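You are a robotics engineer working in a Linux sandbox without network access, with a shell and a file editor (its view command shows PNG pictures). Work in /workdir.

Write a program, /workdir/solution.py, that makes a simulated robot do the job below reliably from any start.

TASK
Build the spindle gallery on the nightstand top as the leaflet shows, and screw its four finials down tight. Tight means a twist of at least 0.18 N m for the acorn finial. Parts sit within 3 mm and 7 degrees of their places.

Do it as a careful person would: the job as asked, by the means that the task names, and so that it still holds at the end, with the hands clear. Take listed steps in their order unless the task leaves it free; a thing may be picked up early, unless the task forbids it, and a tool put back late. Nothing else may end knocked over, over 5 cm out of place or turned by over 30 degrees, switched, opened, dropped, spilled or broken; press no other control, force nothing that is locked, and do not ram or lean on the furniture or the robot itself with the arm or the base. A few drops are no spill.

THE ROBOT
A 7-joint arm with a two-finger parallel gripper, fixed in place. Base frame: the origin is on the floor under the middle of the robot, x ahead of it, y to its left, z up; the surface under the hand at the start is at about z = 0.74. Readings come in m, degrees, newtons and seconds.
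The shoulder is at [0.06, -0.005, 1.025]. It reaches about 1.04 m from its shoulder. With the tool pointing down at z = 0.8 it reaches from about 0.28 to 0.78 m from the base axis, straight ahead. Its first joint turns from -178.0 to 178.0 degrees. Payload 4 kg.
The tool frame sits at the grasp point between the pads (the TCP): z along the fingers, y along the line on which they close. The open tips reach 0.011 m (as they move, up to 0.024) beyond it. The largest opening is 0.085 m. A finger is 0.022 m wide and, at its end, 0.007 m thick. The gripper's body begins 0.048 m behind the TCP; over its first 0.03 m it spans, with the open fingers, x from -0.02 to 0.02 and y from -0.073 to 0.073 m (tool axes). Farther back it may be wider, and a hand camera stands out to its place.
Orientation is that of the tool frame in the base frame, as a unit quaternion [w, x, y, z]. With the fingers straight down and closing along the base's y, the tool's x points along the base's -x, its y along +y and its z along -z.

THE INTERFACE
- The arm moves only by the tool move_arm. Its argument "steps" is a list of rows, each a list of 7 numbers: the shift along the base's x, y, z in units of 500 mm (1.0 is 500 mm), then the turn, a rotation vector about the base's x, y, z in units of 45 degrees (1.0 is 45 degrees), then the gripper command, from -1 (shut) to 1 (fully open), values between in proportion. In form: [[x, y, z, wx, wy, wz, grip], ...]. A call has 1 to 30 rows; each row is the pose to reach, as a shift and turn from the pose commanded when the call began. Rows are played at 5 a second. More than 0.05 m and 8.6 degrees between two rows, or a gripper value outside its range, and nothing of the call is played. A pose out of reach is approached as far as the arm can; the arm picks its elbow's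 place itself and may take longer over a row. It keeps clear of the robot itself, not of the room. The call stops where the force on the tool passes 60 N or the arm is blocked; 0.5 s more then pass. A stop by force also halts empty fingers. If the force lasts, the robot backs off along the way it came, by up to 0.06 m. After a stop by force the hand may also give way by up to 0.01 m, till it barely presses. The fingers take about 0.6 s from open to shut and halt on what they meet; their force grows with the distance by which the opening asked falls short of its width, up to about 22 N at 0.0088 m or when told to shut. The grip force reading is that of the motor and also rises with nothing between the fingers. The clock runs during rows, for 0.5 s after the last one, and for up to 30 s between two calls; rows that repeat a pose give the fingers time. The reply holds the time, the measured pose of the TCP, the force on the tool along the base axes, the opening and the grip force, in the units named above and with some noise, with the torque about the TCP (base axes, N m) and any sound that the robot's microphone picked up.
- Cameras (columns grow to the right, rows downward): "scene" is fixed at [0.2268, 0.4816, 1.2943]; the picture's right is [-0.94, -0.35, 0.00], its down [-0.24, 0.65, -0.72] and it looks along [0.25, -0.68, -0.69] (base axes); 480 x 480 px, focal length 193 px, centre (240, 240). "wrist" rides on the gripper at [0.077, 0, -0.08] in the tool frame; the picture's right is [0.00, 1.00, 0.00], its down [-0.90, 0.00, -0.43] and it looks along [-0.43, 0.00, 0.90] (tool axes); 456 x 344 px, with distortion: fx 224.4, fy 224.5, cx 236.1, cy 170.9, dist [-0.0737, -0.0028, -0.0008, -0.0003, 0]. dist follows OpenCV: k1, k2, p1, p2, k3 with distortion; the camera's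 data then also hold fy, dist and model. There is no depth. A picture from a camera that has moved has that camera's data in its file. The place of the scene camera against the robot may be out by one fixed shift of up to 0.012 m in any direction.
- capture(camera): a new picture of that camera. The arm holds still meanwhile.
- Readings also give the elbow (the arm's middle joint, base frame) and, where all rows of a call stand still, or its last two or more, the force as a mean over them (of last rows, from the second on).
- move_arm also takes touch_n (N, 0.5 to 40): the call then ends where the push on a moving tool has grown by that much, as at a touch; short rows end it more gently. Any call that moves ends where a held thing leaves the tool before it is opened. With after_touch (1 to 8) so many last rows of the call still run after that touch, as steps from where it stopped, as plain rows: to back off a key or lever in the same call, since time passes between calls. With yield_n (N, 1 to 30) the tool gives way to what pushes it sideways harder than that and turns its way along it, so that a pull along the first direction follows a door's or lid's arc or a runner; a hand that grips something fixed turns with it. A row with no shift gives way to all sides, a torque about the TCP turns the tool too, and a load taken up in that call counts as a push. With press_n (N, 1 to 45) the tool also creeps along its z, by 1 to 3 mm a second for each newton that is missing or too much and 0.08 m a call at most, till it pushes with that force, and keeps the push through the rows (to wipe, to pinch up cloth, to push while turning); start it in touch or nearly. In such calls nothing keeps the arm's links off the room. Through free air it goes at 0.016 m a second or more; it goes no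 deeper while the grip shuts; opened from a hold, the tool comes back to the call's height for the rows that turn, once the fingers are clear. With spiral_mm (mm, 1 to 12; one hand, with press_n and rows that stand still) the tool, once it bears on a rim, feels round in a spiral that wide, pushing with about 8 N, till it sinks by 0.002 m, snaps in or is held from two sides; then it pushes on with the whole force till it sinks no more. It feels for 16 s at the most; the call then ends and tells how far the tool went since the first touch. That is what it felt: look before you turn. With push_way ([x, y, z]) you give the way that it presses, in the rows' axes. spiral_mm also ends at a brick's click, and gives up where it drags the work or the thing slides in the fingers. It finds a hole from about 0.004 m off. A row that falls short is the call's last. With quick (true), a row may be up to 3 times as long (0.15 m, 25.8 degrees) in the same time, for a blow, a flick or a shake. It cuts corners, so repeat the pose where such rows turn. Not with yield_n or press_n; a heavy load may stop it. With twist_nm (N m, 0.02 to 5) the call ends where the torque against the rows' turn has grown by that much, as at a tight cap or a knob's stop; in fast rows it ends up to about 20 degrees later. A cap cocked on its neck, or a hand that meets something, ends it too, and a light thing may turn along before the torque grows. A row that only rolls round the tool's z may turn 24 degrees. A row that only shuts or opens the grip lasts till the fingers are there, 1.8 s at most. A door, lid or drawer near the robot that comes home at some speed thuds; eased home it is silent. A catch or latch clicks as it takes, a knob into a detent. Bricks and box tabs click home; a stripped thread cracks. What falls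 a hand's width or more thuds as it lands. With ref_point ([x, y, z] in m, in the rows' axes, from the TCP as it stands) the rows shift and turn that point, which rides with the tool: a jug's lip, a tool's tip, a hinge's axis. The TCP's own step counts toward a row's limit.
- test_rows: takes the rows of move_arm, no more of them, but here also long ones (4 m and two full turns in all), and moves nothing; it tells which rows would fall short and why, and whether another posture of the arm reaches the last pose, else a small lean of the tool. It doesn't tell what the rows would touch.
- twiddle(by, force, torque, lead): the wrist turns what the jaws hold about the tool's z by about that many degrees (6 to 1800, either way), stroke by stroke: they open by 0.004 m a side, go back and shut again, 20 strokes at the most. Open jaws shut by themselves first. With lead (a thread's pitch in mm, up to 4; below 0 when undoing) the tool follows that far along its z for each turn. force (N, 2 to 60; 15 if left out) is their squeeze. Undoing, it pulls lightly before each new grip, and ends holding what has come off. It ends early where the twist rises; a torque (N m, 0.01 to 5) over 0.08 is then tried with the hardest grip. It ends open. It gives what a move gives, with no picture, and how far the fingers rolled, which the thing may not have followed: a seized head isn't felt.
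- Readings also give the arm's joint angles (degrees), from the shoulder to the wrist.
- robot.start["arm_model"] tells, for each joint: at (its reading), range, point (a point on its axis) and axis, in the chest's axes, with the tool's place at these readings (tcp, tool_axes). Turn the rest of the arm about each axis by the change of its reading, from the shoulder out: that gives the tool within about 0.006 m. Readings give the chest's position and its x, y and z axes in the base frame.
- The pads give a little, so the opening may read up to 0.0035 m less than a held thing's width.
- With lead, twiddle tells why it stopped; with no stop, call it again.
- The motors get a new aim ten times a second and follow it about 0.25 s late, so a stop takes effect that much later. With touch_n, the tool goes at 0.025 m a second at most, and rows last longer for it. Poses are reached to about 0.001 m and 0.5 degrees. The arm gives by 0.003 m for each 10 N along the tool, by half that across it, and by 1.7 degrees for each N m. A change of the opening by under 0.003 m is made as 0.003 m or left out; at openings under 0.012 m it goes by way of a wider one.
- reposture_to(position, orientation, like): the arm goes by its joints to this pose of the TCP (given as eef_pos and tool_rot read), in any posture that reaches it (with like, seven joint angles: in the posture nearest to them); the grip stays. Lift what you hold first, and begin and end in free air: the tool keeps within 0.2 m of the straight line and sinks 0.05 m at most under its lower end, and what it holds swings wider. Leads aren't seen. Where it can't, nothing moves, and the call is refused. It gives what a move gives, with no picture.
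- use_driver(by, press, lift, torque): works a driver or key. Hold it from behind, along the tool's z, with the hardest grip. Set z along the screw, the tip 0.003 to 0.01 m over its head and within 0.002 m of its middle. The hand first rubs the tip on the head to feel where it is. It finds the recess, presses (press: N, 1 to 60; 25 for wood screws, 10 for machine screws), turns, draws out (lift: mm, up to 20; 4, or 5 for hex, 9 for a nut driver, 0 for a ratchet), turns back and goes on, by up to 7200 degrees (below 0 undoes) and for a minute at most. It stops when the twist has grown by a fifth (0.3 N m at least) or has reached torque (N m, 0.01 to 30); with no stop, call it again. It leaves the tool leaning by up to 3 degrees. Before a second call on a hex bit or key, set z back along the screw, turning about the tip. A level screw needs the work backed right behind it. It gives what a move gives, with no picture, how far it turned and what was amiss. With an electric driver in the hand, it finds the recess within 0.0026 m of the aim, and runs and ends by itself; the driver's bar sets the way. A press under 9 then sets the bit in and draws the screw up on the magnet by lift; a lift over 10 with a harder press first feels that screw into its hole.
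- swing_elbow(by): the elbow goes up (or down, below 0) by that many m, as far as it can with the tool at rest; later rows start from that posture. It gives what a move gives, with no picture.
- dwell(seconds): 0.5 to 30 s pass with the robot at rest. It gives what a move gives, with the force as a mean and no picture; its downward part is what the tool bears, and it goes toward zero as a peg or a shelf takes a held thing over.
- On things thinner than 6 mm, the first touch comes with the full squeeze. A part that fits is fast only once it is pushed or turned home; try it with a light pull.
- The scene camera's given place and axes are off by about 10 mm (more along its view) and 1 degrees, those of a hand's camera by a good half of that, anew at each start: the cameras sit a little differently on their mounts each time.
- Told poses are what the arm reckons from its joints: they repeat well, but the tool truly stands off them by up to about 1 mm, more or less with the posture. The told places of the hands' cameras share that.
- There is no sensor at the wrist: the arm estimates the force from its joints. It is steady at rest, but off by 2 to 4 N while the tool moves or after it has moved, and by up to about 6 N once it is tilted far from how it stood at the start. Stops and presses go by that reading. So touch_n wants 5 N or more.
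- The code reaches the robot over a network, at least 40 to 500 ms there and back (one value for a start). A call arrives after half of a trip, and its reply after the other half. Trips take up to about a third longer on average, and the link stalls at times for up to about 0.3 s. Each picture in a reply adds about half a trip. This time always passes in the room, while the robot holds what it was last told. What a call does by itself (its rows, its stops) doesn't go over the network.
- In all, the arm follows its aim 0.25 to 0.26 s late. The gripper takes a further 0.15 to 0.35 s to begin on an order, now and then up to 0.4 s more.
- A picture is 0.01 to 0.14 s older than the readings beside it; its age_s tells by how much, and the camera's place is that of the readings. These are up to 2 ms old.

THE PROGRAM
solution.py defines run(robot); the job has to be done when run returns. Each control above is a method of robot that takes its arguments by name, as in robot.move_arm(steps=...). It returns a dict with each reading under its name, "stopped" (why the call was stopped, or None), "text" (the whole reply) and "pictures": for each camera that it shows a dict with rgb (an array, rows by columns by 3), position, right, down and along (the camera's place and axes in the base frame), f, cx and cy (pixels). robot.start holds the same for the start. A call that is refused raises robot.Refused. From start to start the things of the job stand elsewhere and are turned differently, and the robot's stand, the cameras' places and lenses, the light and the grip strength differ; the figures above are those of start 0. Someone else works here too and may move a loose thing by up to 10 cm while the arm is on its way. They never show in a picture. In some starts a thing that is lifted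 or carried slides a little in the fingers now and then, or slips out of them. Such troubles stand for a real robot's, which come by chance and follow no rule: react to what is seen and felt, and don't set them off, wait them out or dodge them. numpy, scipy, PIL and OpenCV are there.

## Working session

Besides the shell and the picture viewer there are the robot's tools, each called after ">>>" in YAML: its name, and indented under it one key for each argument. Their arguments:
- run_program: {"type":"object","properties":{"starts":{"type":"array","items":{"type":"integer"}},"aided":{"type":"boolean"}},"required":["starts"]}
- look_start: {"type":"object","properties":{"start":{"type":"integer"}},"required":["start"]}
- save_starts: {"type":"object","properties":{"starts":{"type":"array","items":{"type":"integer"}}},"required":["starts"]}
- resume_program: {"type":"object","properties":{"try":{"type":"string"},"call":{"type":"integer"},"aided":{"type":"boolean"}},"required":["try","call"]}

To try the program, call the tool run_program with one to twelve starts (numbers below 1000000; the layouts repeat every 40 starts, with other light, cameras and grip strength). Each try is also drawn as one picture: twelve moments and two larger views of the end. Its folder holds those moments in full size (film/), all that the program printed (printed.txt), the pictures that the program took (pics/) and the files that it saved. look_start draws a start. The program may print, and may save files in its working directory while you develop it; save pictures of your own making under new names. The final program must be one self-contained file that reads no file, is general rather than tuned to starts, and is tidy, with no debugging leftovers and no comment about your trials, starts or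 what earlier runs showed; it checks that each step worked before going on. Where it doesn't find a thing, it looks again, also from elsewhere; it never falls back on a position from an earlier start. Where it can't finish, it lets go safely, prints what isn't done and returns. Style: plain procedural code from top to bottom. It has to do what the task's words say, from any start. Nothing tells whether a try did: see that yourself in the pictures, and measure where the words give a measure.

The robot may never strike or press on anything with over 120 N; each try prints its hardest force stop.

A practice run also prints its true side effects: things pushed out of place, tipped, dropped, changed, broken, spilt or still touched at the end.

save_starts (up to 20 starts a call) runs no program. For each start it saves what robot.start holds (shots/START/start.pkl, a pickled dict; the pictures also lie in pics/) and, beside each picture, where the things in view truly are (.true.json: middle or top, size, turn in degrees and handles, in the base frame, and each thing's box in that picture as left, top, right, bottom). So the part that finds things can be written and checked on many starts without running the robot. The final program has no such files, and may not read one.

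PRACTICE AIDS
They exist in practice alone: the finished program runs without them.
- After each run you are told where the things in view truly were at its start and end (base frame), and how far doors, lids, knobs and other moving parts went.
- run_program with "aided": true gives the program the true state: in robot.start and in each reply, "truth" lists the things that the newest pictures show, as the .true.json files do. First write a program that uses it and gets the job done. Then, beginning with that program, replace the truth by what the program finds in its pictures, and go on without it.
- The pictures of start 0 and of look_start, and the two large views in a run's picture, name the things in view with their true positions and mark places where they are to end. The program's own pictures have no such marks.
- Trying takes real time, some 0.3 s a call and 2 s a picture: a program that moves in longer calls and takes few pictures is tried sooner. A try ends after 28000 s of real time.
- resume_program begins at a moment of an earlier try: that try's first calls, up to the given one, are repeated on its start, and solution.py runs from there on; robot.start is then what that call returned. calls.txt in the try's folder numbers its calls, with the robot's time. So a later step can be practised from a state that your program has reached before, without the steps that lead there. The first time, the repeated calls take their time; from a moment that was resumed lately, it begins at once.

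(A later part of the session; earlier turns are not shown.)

```bash
cd /workdir; cat src/36_stray* src/35_map*
```

```text
# ---------------------------------------------------------------- the loose parts

def over(board, points, margin=0.0):
    return (np.abs((points - board.pos) @ board.rot)[..., :2] < np.array(BOXES[board.kind][:2]) / 2 + margin).all(axis=-1)


def beside(board, points):
    """How far the nearest of these points lies from a board's outline, seen from above; below zero within it."""
    half = np.r_[np.array(BOXES[board.kind][:2]) / 2, 1.0]
    return gap((points - board.pos) @ board.rot, np.array([(-half, half)]))


def ground(points):
    """How high over the bench a thing comes to rest at these places, where a board or a rail may bear it."""
    rails = [part for part in known() if "rail" in part.kind and part.rot[2, 2] > 0.999]
    heights = [(cloud(rail)[:, 2].max() - S.bench) * over(rail, points, 0.005) for rail in rails]
    return np.max([TOP_FACE * (over(S.top, points) | over(S.rack, points)), *heights], axis=0)


def likeness(pic, kind):
    """How much each pixel looks like a part of this kind rather than the bench or a board; NaN where a known thing shows.

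    A spindle is yellower than the boards, and the other parts are darker; the blue channel cancels shadows.
    """
    def pin(foot, size, height):
        return foot + np.array([size * unit(a) + z * UP for z in (0, height) for a in range(0, 360, 30)])

    red, blue = np.moveaxis(pic.tint - S.bench_tint.astype(np.float32), 2, 0)
    image = np.clip((red - 0.7 * np.maximum(blue, 0) - 0.04) / 0.14, 0, 1)
    bodies = [pin(hole, 0.004, 0.0) for hole in [*at(S.top, HOLES, TOP_FACE), *at(S.rack, RACK_HOLES, TOP_FACE)]]
    bodies += [pin(foot, 0.003, ROD_TIP - TOP_FACE) for foot in at(S.top, RODS, TOP_FACE)]
    bodies += [cloud(part) for part in known() if part.kind in COUNTS]
    bodies += [cloud(carried(S.held, pic.tool_pos, pic.tool_rot))] if S.held else []
    unknown = np.maximum(blind(pic), cv2.dilate(covered(pic, bodies), np.ones((3, 3)))) > 0
    for board, balance in ((S.top, 0.55), (S.rack, 0.9)):
        shade = -(red + balance * blue) / 0.06 if kind == "spindle" else (2.5 * blue - pic.light) / 0.5
        face = cv2.erode(covered(pic, [cloud(board)[1::2]]), np.ones((5, 5))) > 0
        unknown |= ~face & (cv2.dilate(covered(pic, [cloud(board)]), np.ones((5, 5))) > 0)
        if face.any():
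            blur = WIDTHS[kind] * pic.raw["f"] / max(np.linalg.norm(camera(pic)[0] - board.pos), 0.12)
            bare = (face & ~unknown) + np.float32(1e-6)
            around = cv2.GaussianBlur(shade * bare, (0, 0), blur) / cv2.GaussianBlur(bare, (0, 0), blur)
            image[face] = np.clip(shade - around + 0.25, -0.5, 1.0)[face]
    return np.where(unknown, np.float32(np.nan), image)


def match(part, views, span):
    """Shifts and turns a part to where likeness within its outline most exceeds that around it. Returns by how much."""
    turns = range(-2, 3) if part.kind in BOXES or lies(part) else (0,)
    arm = flat(cloud(part) - middle(part)).max()
    ends = max(arm / WIDTHS[part.kind] - 0.7, 0.0)
    steps = np.array([(x, y, turn) for x in range(-2, 3) for y in range(-2, 3) for turn in turns])
    for size in (span / 2, span / 4, span / 10):
        shifts, angles = size * steps * [1, 1, 0], size * steps[:, 2] / (arm + 0.005)
        sums, counts = np.zeros((2, len(steps), 2))
        for pic, image in views:
            rim, normals = outline(pic, cloud(part))
            points = np.vstack([rim + offset * normals for offset in (-0.004, -0.0015, 0.0015, 0.004)])
            pixels = project(pic, points + shifts[:, None] + angles[:, None, None] * np.cross(UP, points - middle(part)))
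            values = sample(image, pixels, np.nan).reshape(len(steps), 2, -1)
            weights = np.tile(1 + ends * (normals @ unit(yaw_of(part))) ** 2, 2)
            sums += np.nan_to_num(values - 0.3) @ weights
            counts += np.isfinite(values) @ weights + 0.1 * weights.sum() * (sample(blind(pic), pixels[:1], 1.0) == 0).mean()
        means = sums / (counts + 10)
        best = (means[:, 0] - means[:, 1]).argmax()
        move(part, shifts[best], math.degrees(angles[best]))
    return means[best, 0] - means[best, 1]


def best_posture(kind, xy, yaw, views):
    """The score and the posture, standing, lying or leaning, that best suit the pictures at a place."""
    height = ground(np.r_[xy[:2], 0.0])
    turns = {"spindle": (0,), "post": (0, 60, 120), "finial": range(0, 360, 45)}.get(kind, ())
    views = sorted(views, key=lambda view: flat(project(view[0], np.r_[xy[:2], S.bench]) - (228, 120)))[:8]
    parts = [thing(kind, xy, yaw, height)] + [lying(kind, xy, yaw + turn, height) for turn in turns]
    if kind in BOXES and kind in S.dropped:
        parts.append(tipped(kind, xy, yaw, height))
        if over(S.top, parts[0].pos, 0.08):
            parts += [leaning(part, 0.016 * rise) for part in parts for rise in range(-6, 7) if rise]
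    return max(((match(part, views, 0.008) - 0.03 * part.stray, part) for part in parts), key=lambda pair: pair[0])


def mosaic(views, height):
    """The mean likeness over each cell of the map, so high above its ground."""
    places = grid() + (ground(grid()) + height)[..., None] * UP
    values = np.array([sample(image, project(pic, places), np.nan) for pic, image in views])
    return np.nansum(values, axis=0) / (np.isfinite(values).sum(axis=0) + 1)


def map_clutter(pics):
    """Notes what else looks like wood while all parts are accounted for."""
    clutter = mosaic([(pic, likeness(pic, "spindle")) for pic in pics], 0.0065) > 0.3
    for part in known():
        clutter &= ~footprint(part, 0.02)
    S.clutter = cv2.dilate(clutter.astype(np.uint8), np.ones((9, 9)))


def suspects(kind, pics):
    """Where a missing part may be, on the bench or on a board, each with a score. Clutter and earlier misses count against it."""
    views = [(pic, likeness(pic, kind)) for pic in pics]
    length, width = BOXES[kind][0] if kind in BOXES else PROFILES[kind][-1][0], WIDTHS[kind]
    allowed = S.surface & (radius(grid()) < 0.95) & ~footprint(S.leaflet)
    shapes = [(length, width / 2)] + [(width, 0.03)] * (kind in ("post", "spindle"))
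    for size, height in shapes + [(length, 0.045)] * (kind in BOXES and kind in S.dropped):
        mean = mosaic(views, height) * (1 - 0.4 * S.clutter)
        peaks = matches(mean, oblong(size, 0.8 * width), allowed, np.arange(0, 180, 0.6 / size), 0.025)
        for fill, xy, yaw in islice(peaks, 5 + 3 * missing(kind)):
            if fill > 0.1:
                score, part = best_posture(kind, xy, yaw, views)
                misses = sum(flat(middle(part) - miss) < 0.02 for miss in S.misses)
                yield score - 0.1 * misses - 0.17 * sample(S.clutter, cells_of(xy)[None, None]).item(), part


def missing(kind):
    return COUNTS[kind] - sum(part.kind == kind for part in [*S.loose, *S.built, S.held] if part)


def orderly(part, pics):
    """Whether a part stands upright on the bench with a clear outline. If so, its place is corrected."""
    pos, rot = part.pos, part.rot
    if upright(part) and part.kind != "spindle" and pos[2] < S.bench + 0.005 and fit(part, pics, 4)[0] > 0.5:
        return True
    part.pos, part.rot = pos, rot
    return False


def take_stock(pics, least):
    """Keeps the loose parts that are still in their places, and looks for the others."""
    S.loose = [part for part in S.loose if part.hole or not part.stray and orderly(part, pics)]
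    for kinds in (["long rail"], ["short rail"], ["post", "finial"], ["spindle"]):
        found = [pair for kind in kinds if missing(kind) for pair in suspects(kind, pics)]
        for score, part in sorted(found, key=lambda pair: -pair[0]):
            core = footprint(part, -0.005)
            level = (other for other in S.loose if cloud(other)[:, 2].max() > cloud(part)[:, 2].min() + 0.002)
            if score > least and missing(part.kind) and not any((core & footprint(other)).any() for other in level):
                S.loose.append(part)
                part.stray = score < 0.5 or part.kind in S.dropped or not orderly(part, pics)
                log("found", part.kind, middle(part) * 1000, score, "lying" * bool(lies(part)), "stray" * bool(part.stray))


# ---------------------------------------------------------------- the map of the bench

CELL = 0.0025


def grid():
    """Cells of the bench round the top: rows follow y and columns follow x."""
    steps = np.arange(-300, 301) * CELL
    x, y = np.meshgrid(S.map_middle[0] + steps, S.map_middle[1] + steps)
    return np.dstack([x, y, np.full_like(x, S.bench)])


def cells_of(points):
    return (np.asarray(points)[..., :2] - S.map_middle[:2]) / CELL + 300


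def footprint(part, margin=0.0):
    mask = np.zeros((601, 601), np.uint8)
    cv2.fillConvexPoly(mask, cv2.convexHull(np.round(cells_of(cloud(part)) * 16).astype(np.int32)), 1, shift=4)
    return (cv2.distanceTransform(1 - mask, cv2.DIST_L2, 3) - cv2.distanceTransform(mask, cv2.DIST_L2, 3)) * CELL < margin


def carve(pics, height):
    """For each cell at a height: whether all views show wood there, whether they show the bench, or paper."""
    places = grid() + height * UP
    views, wood, bench, paper = np.zeros((4, 601, 601))
    for pic in pics:
        pixels = project(pic, places)
        seen = sample(blind(pic), pixels, 1.0) == 0
        red, blue = tints(pic, pixels)
        views += seen
        wood += seen & (red - 0.7 * np.maximum(blue, 0) > 0.13)
        bench += seen & (np.abs(red) < 0.08) & (blue < 0.06)
        paper += seen & (blue > 0.11) & (red > 0.04)
    enough = views >= 2
    return enough & (wood > 0.85 * views), enough & (bench > 0.7 * views), enough & (paper > 0.85 * views)


def matches(values, bands, allowed, yaws, apart=0.02):
    """The scores, places and yaws at which a pattern fits a map, best first. A band is a weight, a half length and y limits."""
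    half = int(max(band[1] for band in bands) / CELL * 1.5) + 2
    y, x = np.mgrid[-half:half + 1, -half:half + 1] * CELL
    best, best_yaw = np.full((601, 601), -1.0, np.float32), np.zeros((601, 601))
    for yaw in yaws:
        along, across = x * unit(yaw)[0] + y * unit(yaw)[1], y * unit(yaw)[0] - x * unit(yaw)[1]
        kernel, taken = np.zeros(x.shape, np.float32), np.zeros(x.shape, bool)
        for weight, length, low, high in bands:
            band = (np.abs(along) <= length) & (across >= low) & (across <= high) & ~taken
            kernel, taken = kernel + np.float32(weight / band.sum()) * band, taken | band
        score = cv2.filter2D(values.astype(np.float32), -1, kernel)
        better = allowed & (score > best)
        best[better], best_yaw[better] = score[better], yaw
    while True:
        row, col = np.unravel_index(best.argmax(), best.shape)
        yield best[row, col], S.map_middle[:2] + (np.array([col, row]) - 300) * CELL, best_yaw[row, col]
        cv2.circle(best, (int(col), int(row)), int(apart / CELL), -1.0, -1)


def oblong(length, width, margin=0.01):
    """The pattern of a filled oblong with nothing round it."""
    return [(1.0, length / 2, -width / 2, width / 2), (-0.6, length / 2 + margin, -width / 2 - margin, width / 2 + margin)]


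def find_box(kind, wood, allowed, yaws):
    score, xy, yaw = next(matches(wood, oblong(*BOXES[kind][:2]), allowed, yaws))
    return thing(kind, xy, yaw) if score > 0.55 else None


def find_leaflet(paper, bench):
    length, depth, _ = BOXES["leaflet"]
    bands = [(0.5, length / 2, 0.0, 0.025), (-0.5, length / 2 + 0.02, -0.015, 0.015)]
    allowed = (flat(grid() - S.top.pos) < 0.55) & S.surface
    score, xy, yaw = next(matches(paper * 1.0 - bench, bands, allowed, azimuth(S.top.pos) - 90 + np.arange(-70, 71, 2)))
    log("leaflet", score)
    return thing("leaflet", xy + depth / 2 * unit(yaw + 90)[:2], yaw) if score > 0.5 else None


def bench_surface(bench):
    """The cells of the bench: the hull of the plain patches that reach up to the top."""
    plain = cv2.morphologyEx(bench.astype(np.uint8), cv2.MORPH_OPEN, np.ones((5, 5), np.uint8))
    _, labels = cv2.connectedComponents(plain | footprint(S.top, 0.02))
    joined = np.argwhere((labels == labels[tuple(cells_of(S.top.pos).astype(int)[::-1])]) & (plain > 0))
    return cv2.fillConvexPoly(np.zeros_like(plain), cv2.convexHull(joined[:, ::-1].astype(np.int32)), 1) > 0


def racked(hole):
    part = thing("spindle", at(S.rack, hole), yaw_of(S.rack), TOP_FACE - TENON)
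    part.hole = hole
    return part


def map_bench(pics):
    """Finds the top, the rack, the leaflet and the bench's extent in the pictures of a survey."""
    wood, (_, bench, paper) = carve(pics, 0.008)[0], carve(pics, 0.0)
    if fit(S.top, pics, 4)[0] < 0.6:
        S.top = find_box("top", wood, flat(grid() - S.top.pos) < 0.16, yaw_of(S.top) + np.arange(-60, 61, 2)) or S.top
        if fit(S.top, pics, 4)[0] < 0.5:
            raise Trouble("the nightstand top is not to be seen")
    S.surface = bench_surface(bench)
    S.leaflet = find_leaflet(paper, bench) or S.leaflet
    if S.rack is None:
        for part in known():
            wood &= S.surface & ~footprint(part, 0.004)
        S.rack = find_box("rack", wood, S.surface, range(0, 90, 3))
        if S.rack:
            fit(S.rack, pics, 4)
            S.loose += [racked(hole) for hole in RACK_HOLES]
```

```bash
cd /workdir; for s in 124 127; do echo == $s; grep -nE "INJECT|LOST|TROUBLE|truth|inspect|put down|drag|SOUND|STOP|blocked|ground|pull|gripped" runs/056_start$s/log.txt | grep -v "no .* is to be found" | sed -E 's/stopped in row [0-9]+: //' | awk '/truth.* [78]\.\] /{n++; if(n>1) exit} {print}' | cut -c1-170 | tail -32; done
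```

```text
== 124
17:[c49 p19] gripped post 0.0517 290 0 0.0356 0.0211 [0.15 0.05 0.01] [ 0.51 28.32  0.79 -2.32 -0.    0.  ] 119.8
19:[c53 p20] SOUND (heard: thud)
20:[c54 p20] INJECT post 0
21:[c54 p20] LOST post [496.94 300.26 925.45] 0 127.5
22:[c54 p20] TROUBLE in put_in a post slipped out of the fingers
23:[c54 p20] TROUBLE a post slipped out of the fingers 
27:[c74 p30] truth post [514. 244. 765.] 167.0 0
30:[c82 p31] gripped post 0.0421 250 0 0.0356 0.022 [ 0.03 -0.06  0.18] [ 0.56  6.33  0.79  3.67 -0.    0.  ] 186.3
39:[c111 p34] gripped post 0.0119 300 0 0.0356 0.0216 [ 0.18 -0.42  0.28] [ 0.65 50.07  0.79 -2.07 -0.    0.  ] 248.5
48:[c135 p37] gripped post 0.0344 220 0 0.0356 0.0211 [-0.19 -0.11  0.07] [ 0.68 38.91  0.79  1.09 -0.    0.  ] 303.8
56:[c165 p42] inspect post [512.96 243.58 765.05] 83.3 0.858  3
57:[c165 p42] truth post [514. 244. 765.] 167.0 0
59:[c172 p43] gripped post 0.0537 300 0 0.0356 0.0209 [-0.06 -0.19  0.12] [ 0.51 28.21  0.79 -4.88 -0.    0.  ] 387.1
61:[c176 p44] SOUND (heard: thud)
62:[c177 p44] INJECT post 3
63:[c177 p44] LOST post [498.41 264.65 925.17] 0 394.6
64:[c177 p44] TROUBLE in put_in a post slipped out of the fingers
65:[c177 p44] TROUBLE a post slipped out of the fingers 
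69:[c197 p54] truth post [513. 243. 765.] 167.0 0
71:[c205 p57] inspect post [512.46 242.68 765.05] 96 0.854  3
72:[c205 p57] truth post [513. 243. 765.] 167.0 0
74:[c211 p58] gripped post 0.0531 290 0 0.0356 0.0211 [0.42 0.12 0.21] [ 0.51 28.11  0.79 -2.11 -0.    0.  ] 467.2
83:[c239 p61] gripped spindle 0.0112 50 0 0.027 0.0128 [-0.04  0.28 -0.29] [ 0.58 91.42  0.81  3.63 -0.    0.  ] 532.7
84:[c243 p62] SOUND (heard: thud)
85:[c243 p62] INJECT spindle 4
86:[c243 p62] LOST spindle [ 45.45 582.32 879.84] 0 538.3
87:[c243 p62] TROUBLE a spindle slipped out of the fingers 
93:[c275 p72] truth spindle [  8. 639. 765.] 21 90
94:[c275 p72] truth spindle [-148.  799.    7.] -167.0 90
98:[c309 p88] truth spindle [  8. 639. 765.] 21 90
== 127
200:[c808 p282] gripped spindle 0.0112 50 0 0.027 0.0129 [-0.22  0.53  0.57] [ 0.54 51.85  0.81 -1.92 -0.    0.  ] 1941.0
206:[c830 p285] gripped spindle 0.0111 40 0 0.027 0 [0.11 0.02 0.19] [ 0.57 41.88  0.81 -1.96 -0.    0.  ] 1989.0
207:[c832 p285] TROUBLE the grip missed a spindle 
214:[c864 p295] truth spindle [578. 372. 746.] 41 90
215:[c864 p295] truth spindle [443. 411. 765.] -65 90
220:[c898 p311] truth spindle [578. 372. 746.] 41 90
221:[c898 p311] truth spindle [443. 411. 765.] -65 90
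224:[c907 p312] gripped spindle 0.00997 50 0 0.027 0.0129 [-0.1  -0.52  0.03] [ 0.57 48.28  0.81  1.65 -0.    0.  ] 2171.9
230:[c933 p315] gripped spindle 0.0112 50 0 0.027 0.0129 [ 0.19  0.14 -0.13] [ 0.58 54.59  0.81 -4.66 -0.    0.  ] 2224.7
236:[c960 p318] gripped spindle 0.00969 50 0 0.027 0.0129 [-0.16  0.29 -0.65] [ 0.6  45.08  0.81  4.84 -0.    0.  ] 2280.8
242:[c984 p321] gripped spindle 0.0112 50 0 0.027 0.0129 [ 0.26 -0.37  0.27] [ 0.61 51.11  0.81 -1.19 -0.    0.  ] 2334.2
248:[c1005 p324] gripped spindle 0.0222 50 0 0.027 0.0129 [0.03 0.29 0.21] [ 0.63 47.95  0.81  1.98 -0.    0.  ] 2380.2
253:[c1027 p329] inspect spindle [443.18 412.44 764.54] 25.4 0.391 lying 3
254:[c1027 p329] truth spindle [443. 411. 765.] -65 90
255:[c1031 p329] ground [-0.39 -0.7  -0.29] TOUCH (1 -1.4 1.2)
256:[c1033 p329] gripped spindle 0.0283 180 0 0.027 0.0129 [ 0.11  0.3  -0.55] [  0.53  48.57   0.79 -23.13  20.     0.  ] 2450.3
259:[c1040 p330] put down spindle (-0.045 -0.045) [ 1.18 -0.69 -0.21] [  0.51  51.06   0.82  78.99 -70.    -0.  ] 0.0396 TOUCH
263:[c1056 p331] gripped spindle 0.0222 50 0 0.027 0.0133 [0.26 0.15 0.14] [ 0.51 48.69  0.81  0.77 -0.    0.  ] 2516.3
271:[c1091 p336] inspect spindle [577.78 373.34 746.54] 131.5 0.799 lying 3
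272:[c1091 p336] truth spindle [578. 372. 746.] 41 90
273:[c1095 p336] ground [ 0.8  -0.11 -0.21] None (0.2 -2.8 5.4)
274:[c1100 p336] gripped spindle 0.021 0 0 0.027 0.0129 [-1.9   1.09 -1.01] [  0.64  36.92   0.77  94.53 -30.     0.  ] 2615.3
277:[c1111 p337] put down spindle (-0.045 -0.045) [ 0.47  0.25 -0.33] [  0.5   50.75   0.8  -60.69  60.     0.  ] 0.0178 TOUCH
281:[c1130 p338] gripped spindle 0.0222 50 0 0.027 0.0129 [0.43 0.2  0.36] [ 0.51 48.69  0.81  1.27 -0.    0.  ] 2692.4
315:[c1272 p344] gripped long rail 0.00583 180 0 0.031 0.022 [-0.12 -0.02 -0.15] [   0.32   30.18    0.77 -117.42   -0.      0.  ] 3094.0
317:[c1276 p345] SOUND (heard: thud, thud)
318:[c1277 p345] INJECT long rail 13
319:[c1277 p345] LOST long rail [377.06 178.84 925.1 ] 0 3103.1
320:[c1277 p345] TROUBLE in put_in a long rail slipped out of the fingers
321:[c1277 p345] TROUBLE a long rail slipped out of the fingers 
324:[c1297 p355] truth spindle [442.  19. 783.] 137.0 180
325:[c1297 p355] truth long rail [ 37. 316.   8.] -166.0 0
```

```bash
cd /workdir; cat dev/mkr.sh dev/sub.py dev/build.py; cat dev/slip.py dev/quick.py dev/truth.py | head -90; sed -n 263,284p runs/056_start134/log.txt | cut -c1-200
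```

```text
#!/bin/bash
# mkr.sh RUN PIC KIND [nslip]
cat > /workdir/dev/rr.py <<EOF

resume_state('$1', $2)
def after_resume():
    S.held = None; S.taken = None; S.misses = []; note_fall('$3')
    S.loose = [q for q in S.loose if not q.stray]
_SLIP['rng'] = random.Random(1)
for _k in _SLIP['rate']: _SLIP['rate'][_k] = 0
_check = check
_LEFT = [${4:-1}]
def check(step):
    _check(step)
    if step.kind == '$3' and not any(q.kind == '$3' for q in S.loose) and len([s for s in S.built if s.kind == '$3']) == COUNTS['$3'] - 1:
        S.built.append(step); log('KIND DONE'); raise KeyboardInterrupt
_build = build
def build():
    try: _build()
    except KeyboardInterrupt: S.built = list(STEPS); S.tight = list(STEPS)
EOF
cd /workdir; python3 dev/build.py dev/truth.py dev/quick.py dev/slip.py dev/rr.py
def sub(f,a,b,n=1):
    f='/workdir/src/'+{'H':'10_head','A':'20_motion','V':'30_vision','M':'35_map','Y':'36_stray','P':'38_plan','T':'40_steps'}[f]+'.py'
    s=open(f).read(); assert a in s,(f,a); open(f,'w').write(s.replace(a,b,n))
import sys,glob,re
src=''.join(open(f).read() for f in sorted(glob.glob('/workdir/src/[1-4]*.py')))
if len(sys.argv)>1 and sys.argv[1]=='final':
    src=''.join(l for l in src.splitlines(True) if not re.match(r'\s*log\(',l))
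else:
    src+=open('/workdir/dev/wrap.py').read()
    for f in sys.argv[1:]: src+=open(f).read()
compile(src,'solution.py','exec')
open('/workdir/solution.py','w').write(src); print(len(src.splitlines()),'lines')

# practice only: opens the fingers for a moment during a carry, and logs the truth
import random
_SLIP = dict(rng=None, due=None, seen=None, count=0, rate={'post': 0.5, 'spindle': 0.35, 'long rail': 1.0, 'short rail': 0.5, 'finial': 0.5}, used=set())
_NAME={'corner post':'post','turned spindle':'spindle','acorn finial':'finial','long rail':'long rail','short rail':'short rail'}
_play0 = _Robot.__getattr__
def _getattr(self, name):
    call = _play0(self, name)
    def move_arm(**k):
        D = _SLIP
        if D['rng'] is None: D['rng'] = random.Random(int(self.start['joint angles'][0] * 1000 + self.start['eef_pos'][0] * 1e6 + self.start['pictures']['scene']['rgb'].sum()))
        if S.held is not None and D['seen'] is not S.held:
            D['seen'], D['due'] = S.held, None
            if len(S.built) not in D['used'] and not any(missing(c) for c in COUNTS) and not any(q.stray for q in S.loose) and not S.taken.stray and D['rng'].random() < D['rate'][S.held.kind]:
                D['due'] = S.reply['clock'] + D['rng'].uniform(2.0, 6.5)
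            D['used'].add(len(S.built))
        if S.held is not None and D['due'] and 'touch_n' not in k:
            rows = k['steps']; i = max(int((D['due'] - S.reply['clock']) * 5) - 2, 0)
            if i < len(rows):
                rows = rows[:i + 4]
                for r in rows[i:]: r[6] = 2 * (girth(S.held) + 0.012) / FULL_OPEN - 1
                r = call(steps=rows); D['due'] = None
                r = call(steps=[[0, 0, 0, 0, 0, 0, -1]] * 2); r['stopped'] = 'the held thing left the tool'
                log('INJECT', S.held.kind, len(S.built))
                return r
        return call(**k)
    return move_arm if name == 'move_arm' else call
_Robot.__getattr__ = _getattr
_take_stock = take_stock
def take_stock(pics, least):
    _take_stock(pics, least)
    T = {}
    for e in _PICS[-len(pics):]:
        for t in e['truth'] or []:
            if t['name'] in _NAME: T[(t['name'], tuple(np.round(t['centre'], 3)))] = t
    for t in T.values():
        if not any(q.kind == _NAME[t['name']] and not q.stray and flat(middle(q) - t['centre']) < 0.004 for q in known()) or t['tilt'] > 5:
            log('truth', _NAME[t['name']], np.array(t['centre']) * 1000, t['yaw'], t['tilt'])

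def screw_down(seat):
    S.held = None
    for by in (900, 900, 500):
        if twist(by, 15, 0.25): break
    return True

_NAME={'corner post':'post','turned spindle':'spindle','acorn finial':'finial','long rail':'long rail','short rail':'short rail'}
_inspect = inspect
def inspect(stray):
    try:
        return _inspect(stray)
    finally:
        for t in _PICS[-1]['truth'] or []:
            if _NAME.get(t['name']) == stray.kind and flat(middle(stray) - t['centre']) < 0.06: log('truth', stray.kind, np.array(t['centre']) * 1000, t['yaw'], t['tilt'])
[c906 p130] STEP short rail (-0.135 0) 1 2225.2
[c926 p140] leaflet 0.844
[c926 p140] found short rail [518.72 140.79 766.04] 0.535  stray
[c926 p140] truth spindle [484. 346. 783.] -28 180
[c926 p140] truth short rail [519. 141. 766.] -5 0
[c926 p140] truth spindle [538. -33. 747.] 68 90
[c926 p140] survey {'post': 0, 'spindle': 0, 'long rail': 0, 'short rail': 0, 'finial': 0}
[c933 p143] inspect short rail [520.72 140.79 766.04] 174.8 0.654  3
[c933 p143] truth short rail [519. 141. 766.] -5 0
[c938 p143] gripped short rail 0.0058 0 0 0.031 0.022 [0.16 0.32 0.57] [  0.48  17.01   0.78 -22.22  -0.     0.  ] 2307.5
[c939 p144] in hand [-0.62  0.4  -0.  ] [-0.13 -0.   27.07] [213.43  78.07]
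[c944 p144] put down short rail None [ 0.71 -0.44 11.5 ] [ 0.54 -1.51  0.77 -3.7  -0.    0.  ] 0.0234 stopped in row 7: TOUCH
[c948 p145] sight short rail 0.843 0.271 [-1.95  0.16] -0.367
[c948 p145] underside 180 False
[c951 p146] sight short rail 0.933 0.293 [-0.96 -0.35] 0.168
[c951 p146] notch [  0.42  -5.33   0.85 110.9  -12.     0.  ] [0.02 0.33] 0
[c958 p149] sight top 1 0.128 [-0.58 -0.25] -0.27
[c961 p149] straighten 0.064 0.03 [  0.59  37.     0.8  -74.55  10.     0.  ] [ 0.08 -0.25 -0.06] 0.0172
[c965 p149] straighten 0.064 0.04 [ 0.58 36.57  0.81 15.88 20.    0.  ] [-0.02 -0.24 -0.39] 0.0164
[c969 p149] height 0.9 stopped in row 13: TOUCH (-1.2 -1.6 0.3)
[c973 p149] straighten 0.064 0.03 [  0.55  39.18   0.8  -76.73  -0.     0.  ] [-0.47 -0.32 -0.12] 0.0176
[c977 p149] straighten 0.064 0.03 [ 0.55 39.18  0.8  13.27 -0.    0.  ] [ 0.13 -0.22 -0.32] 0.0168
```

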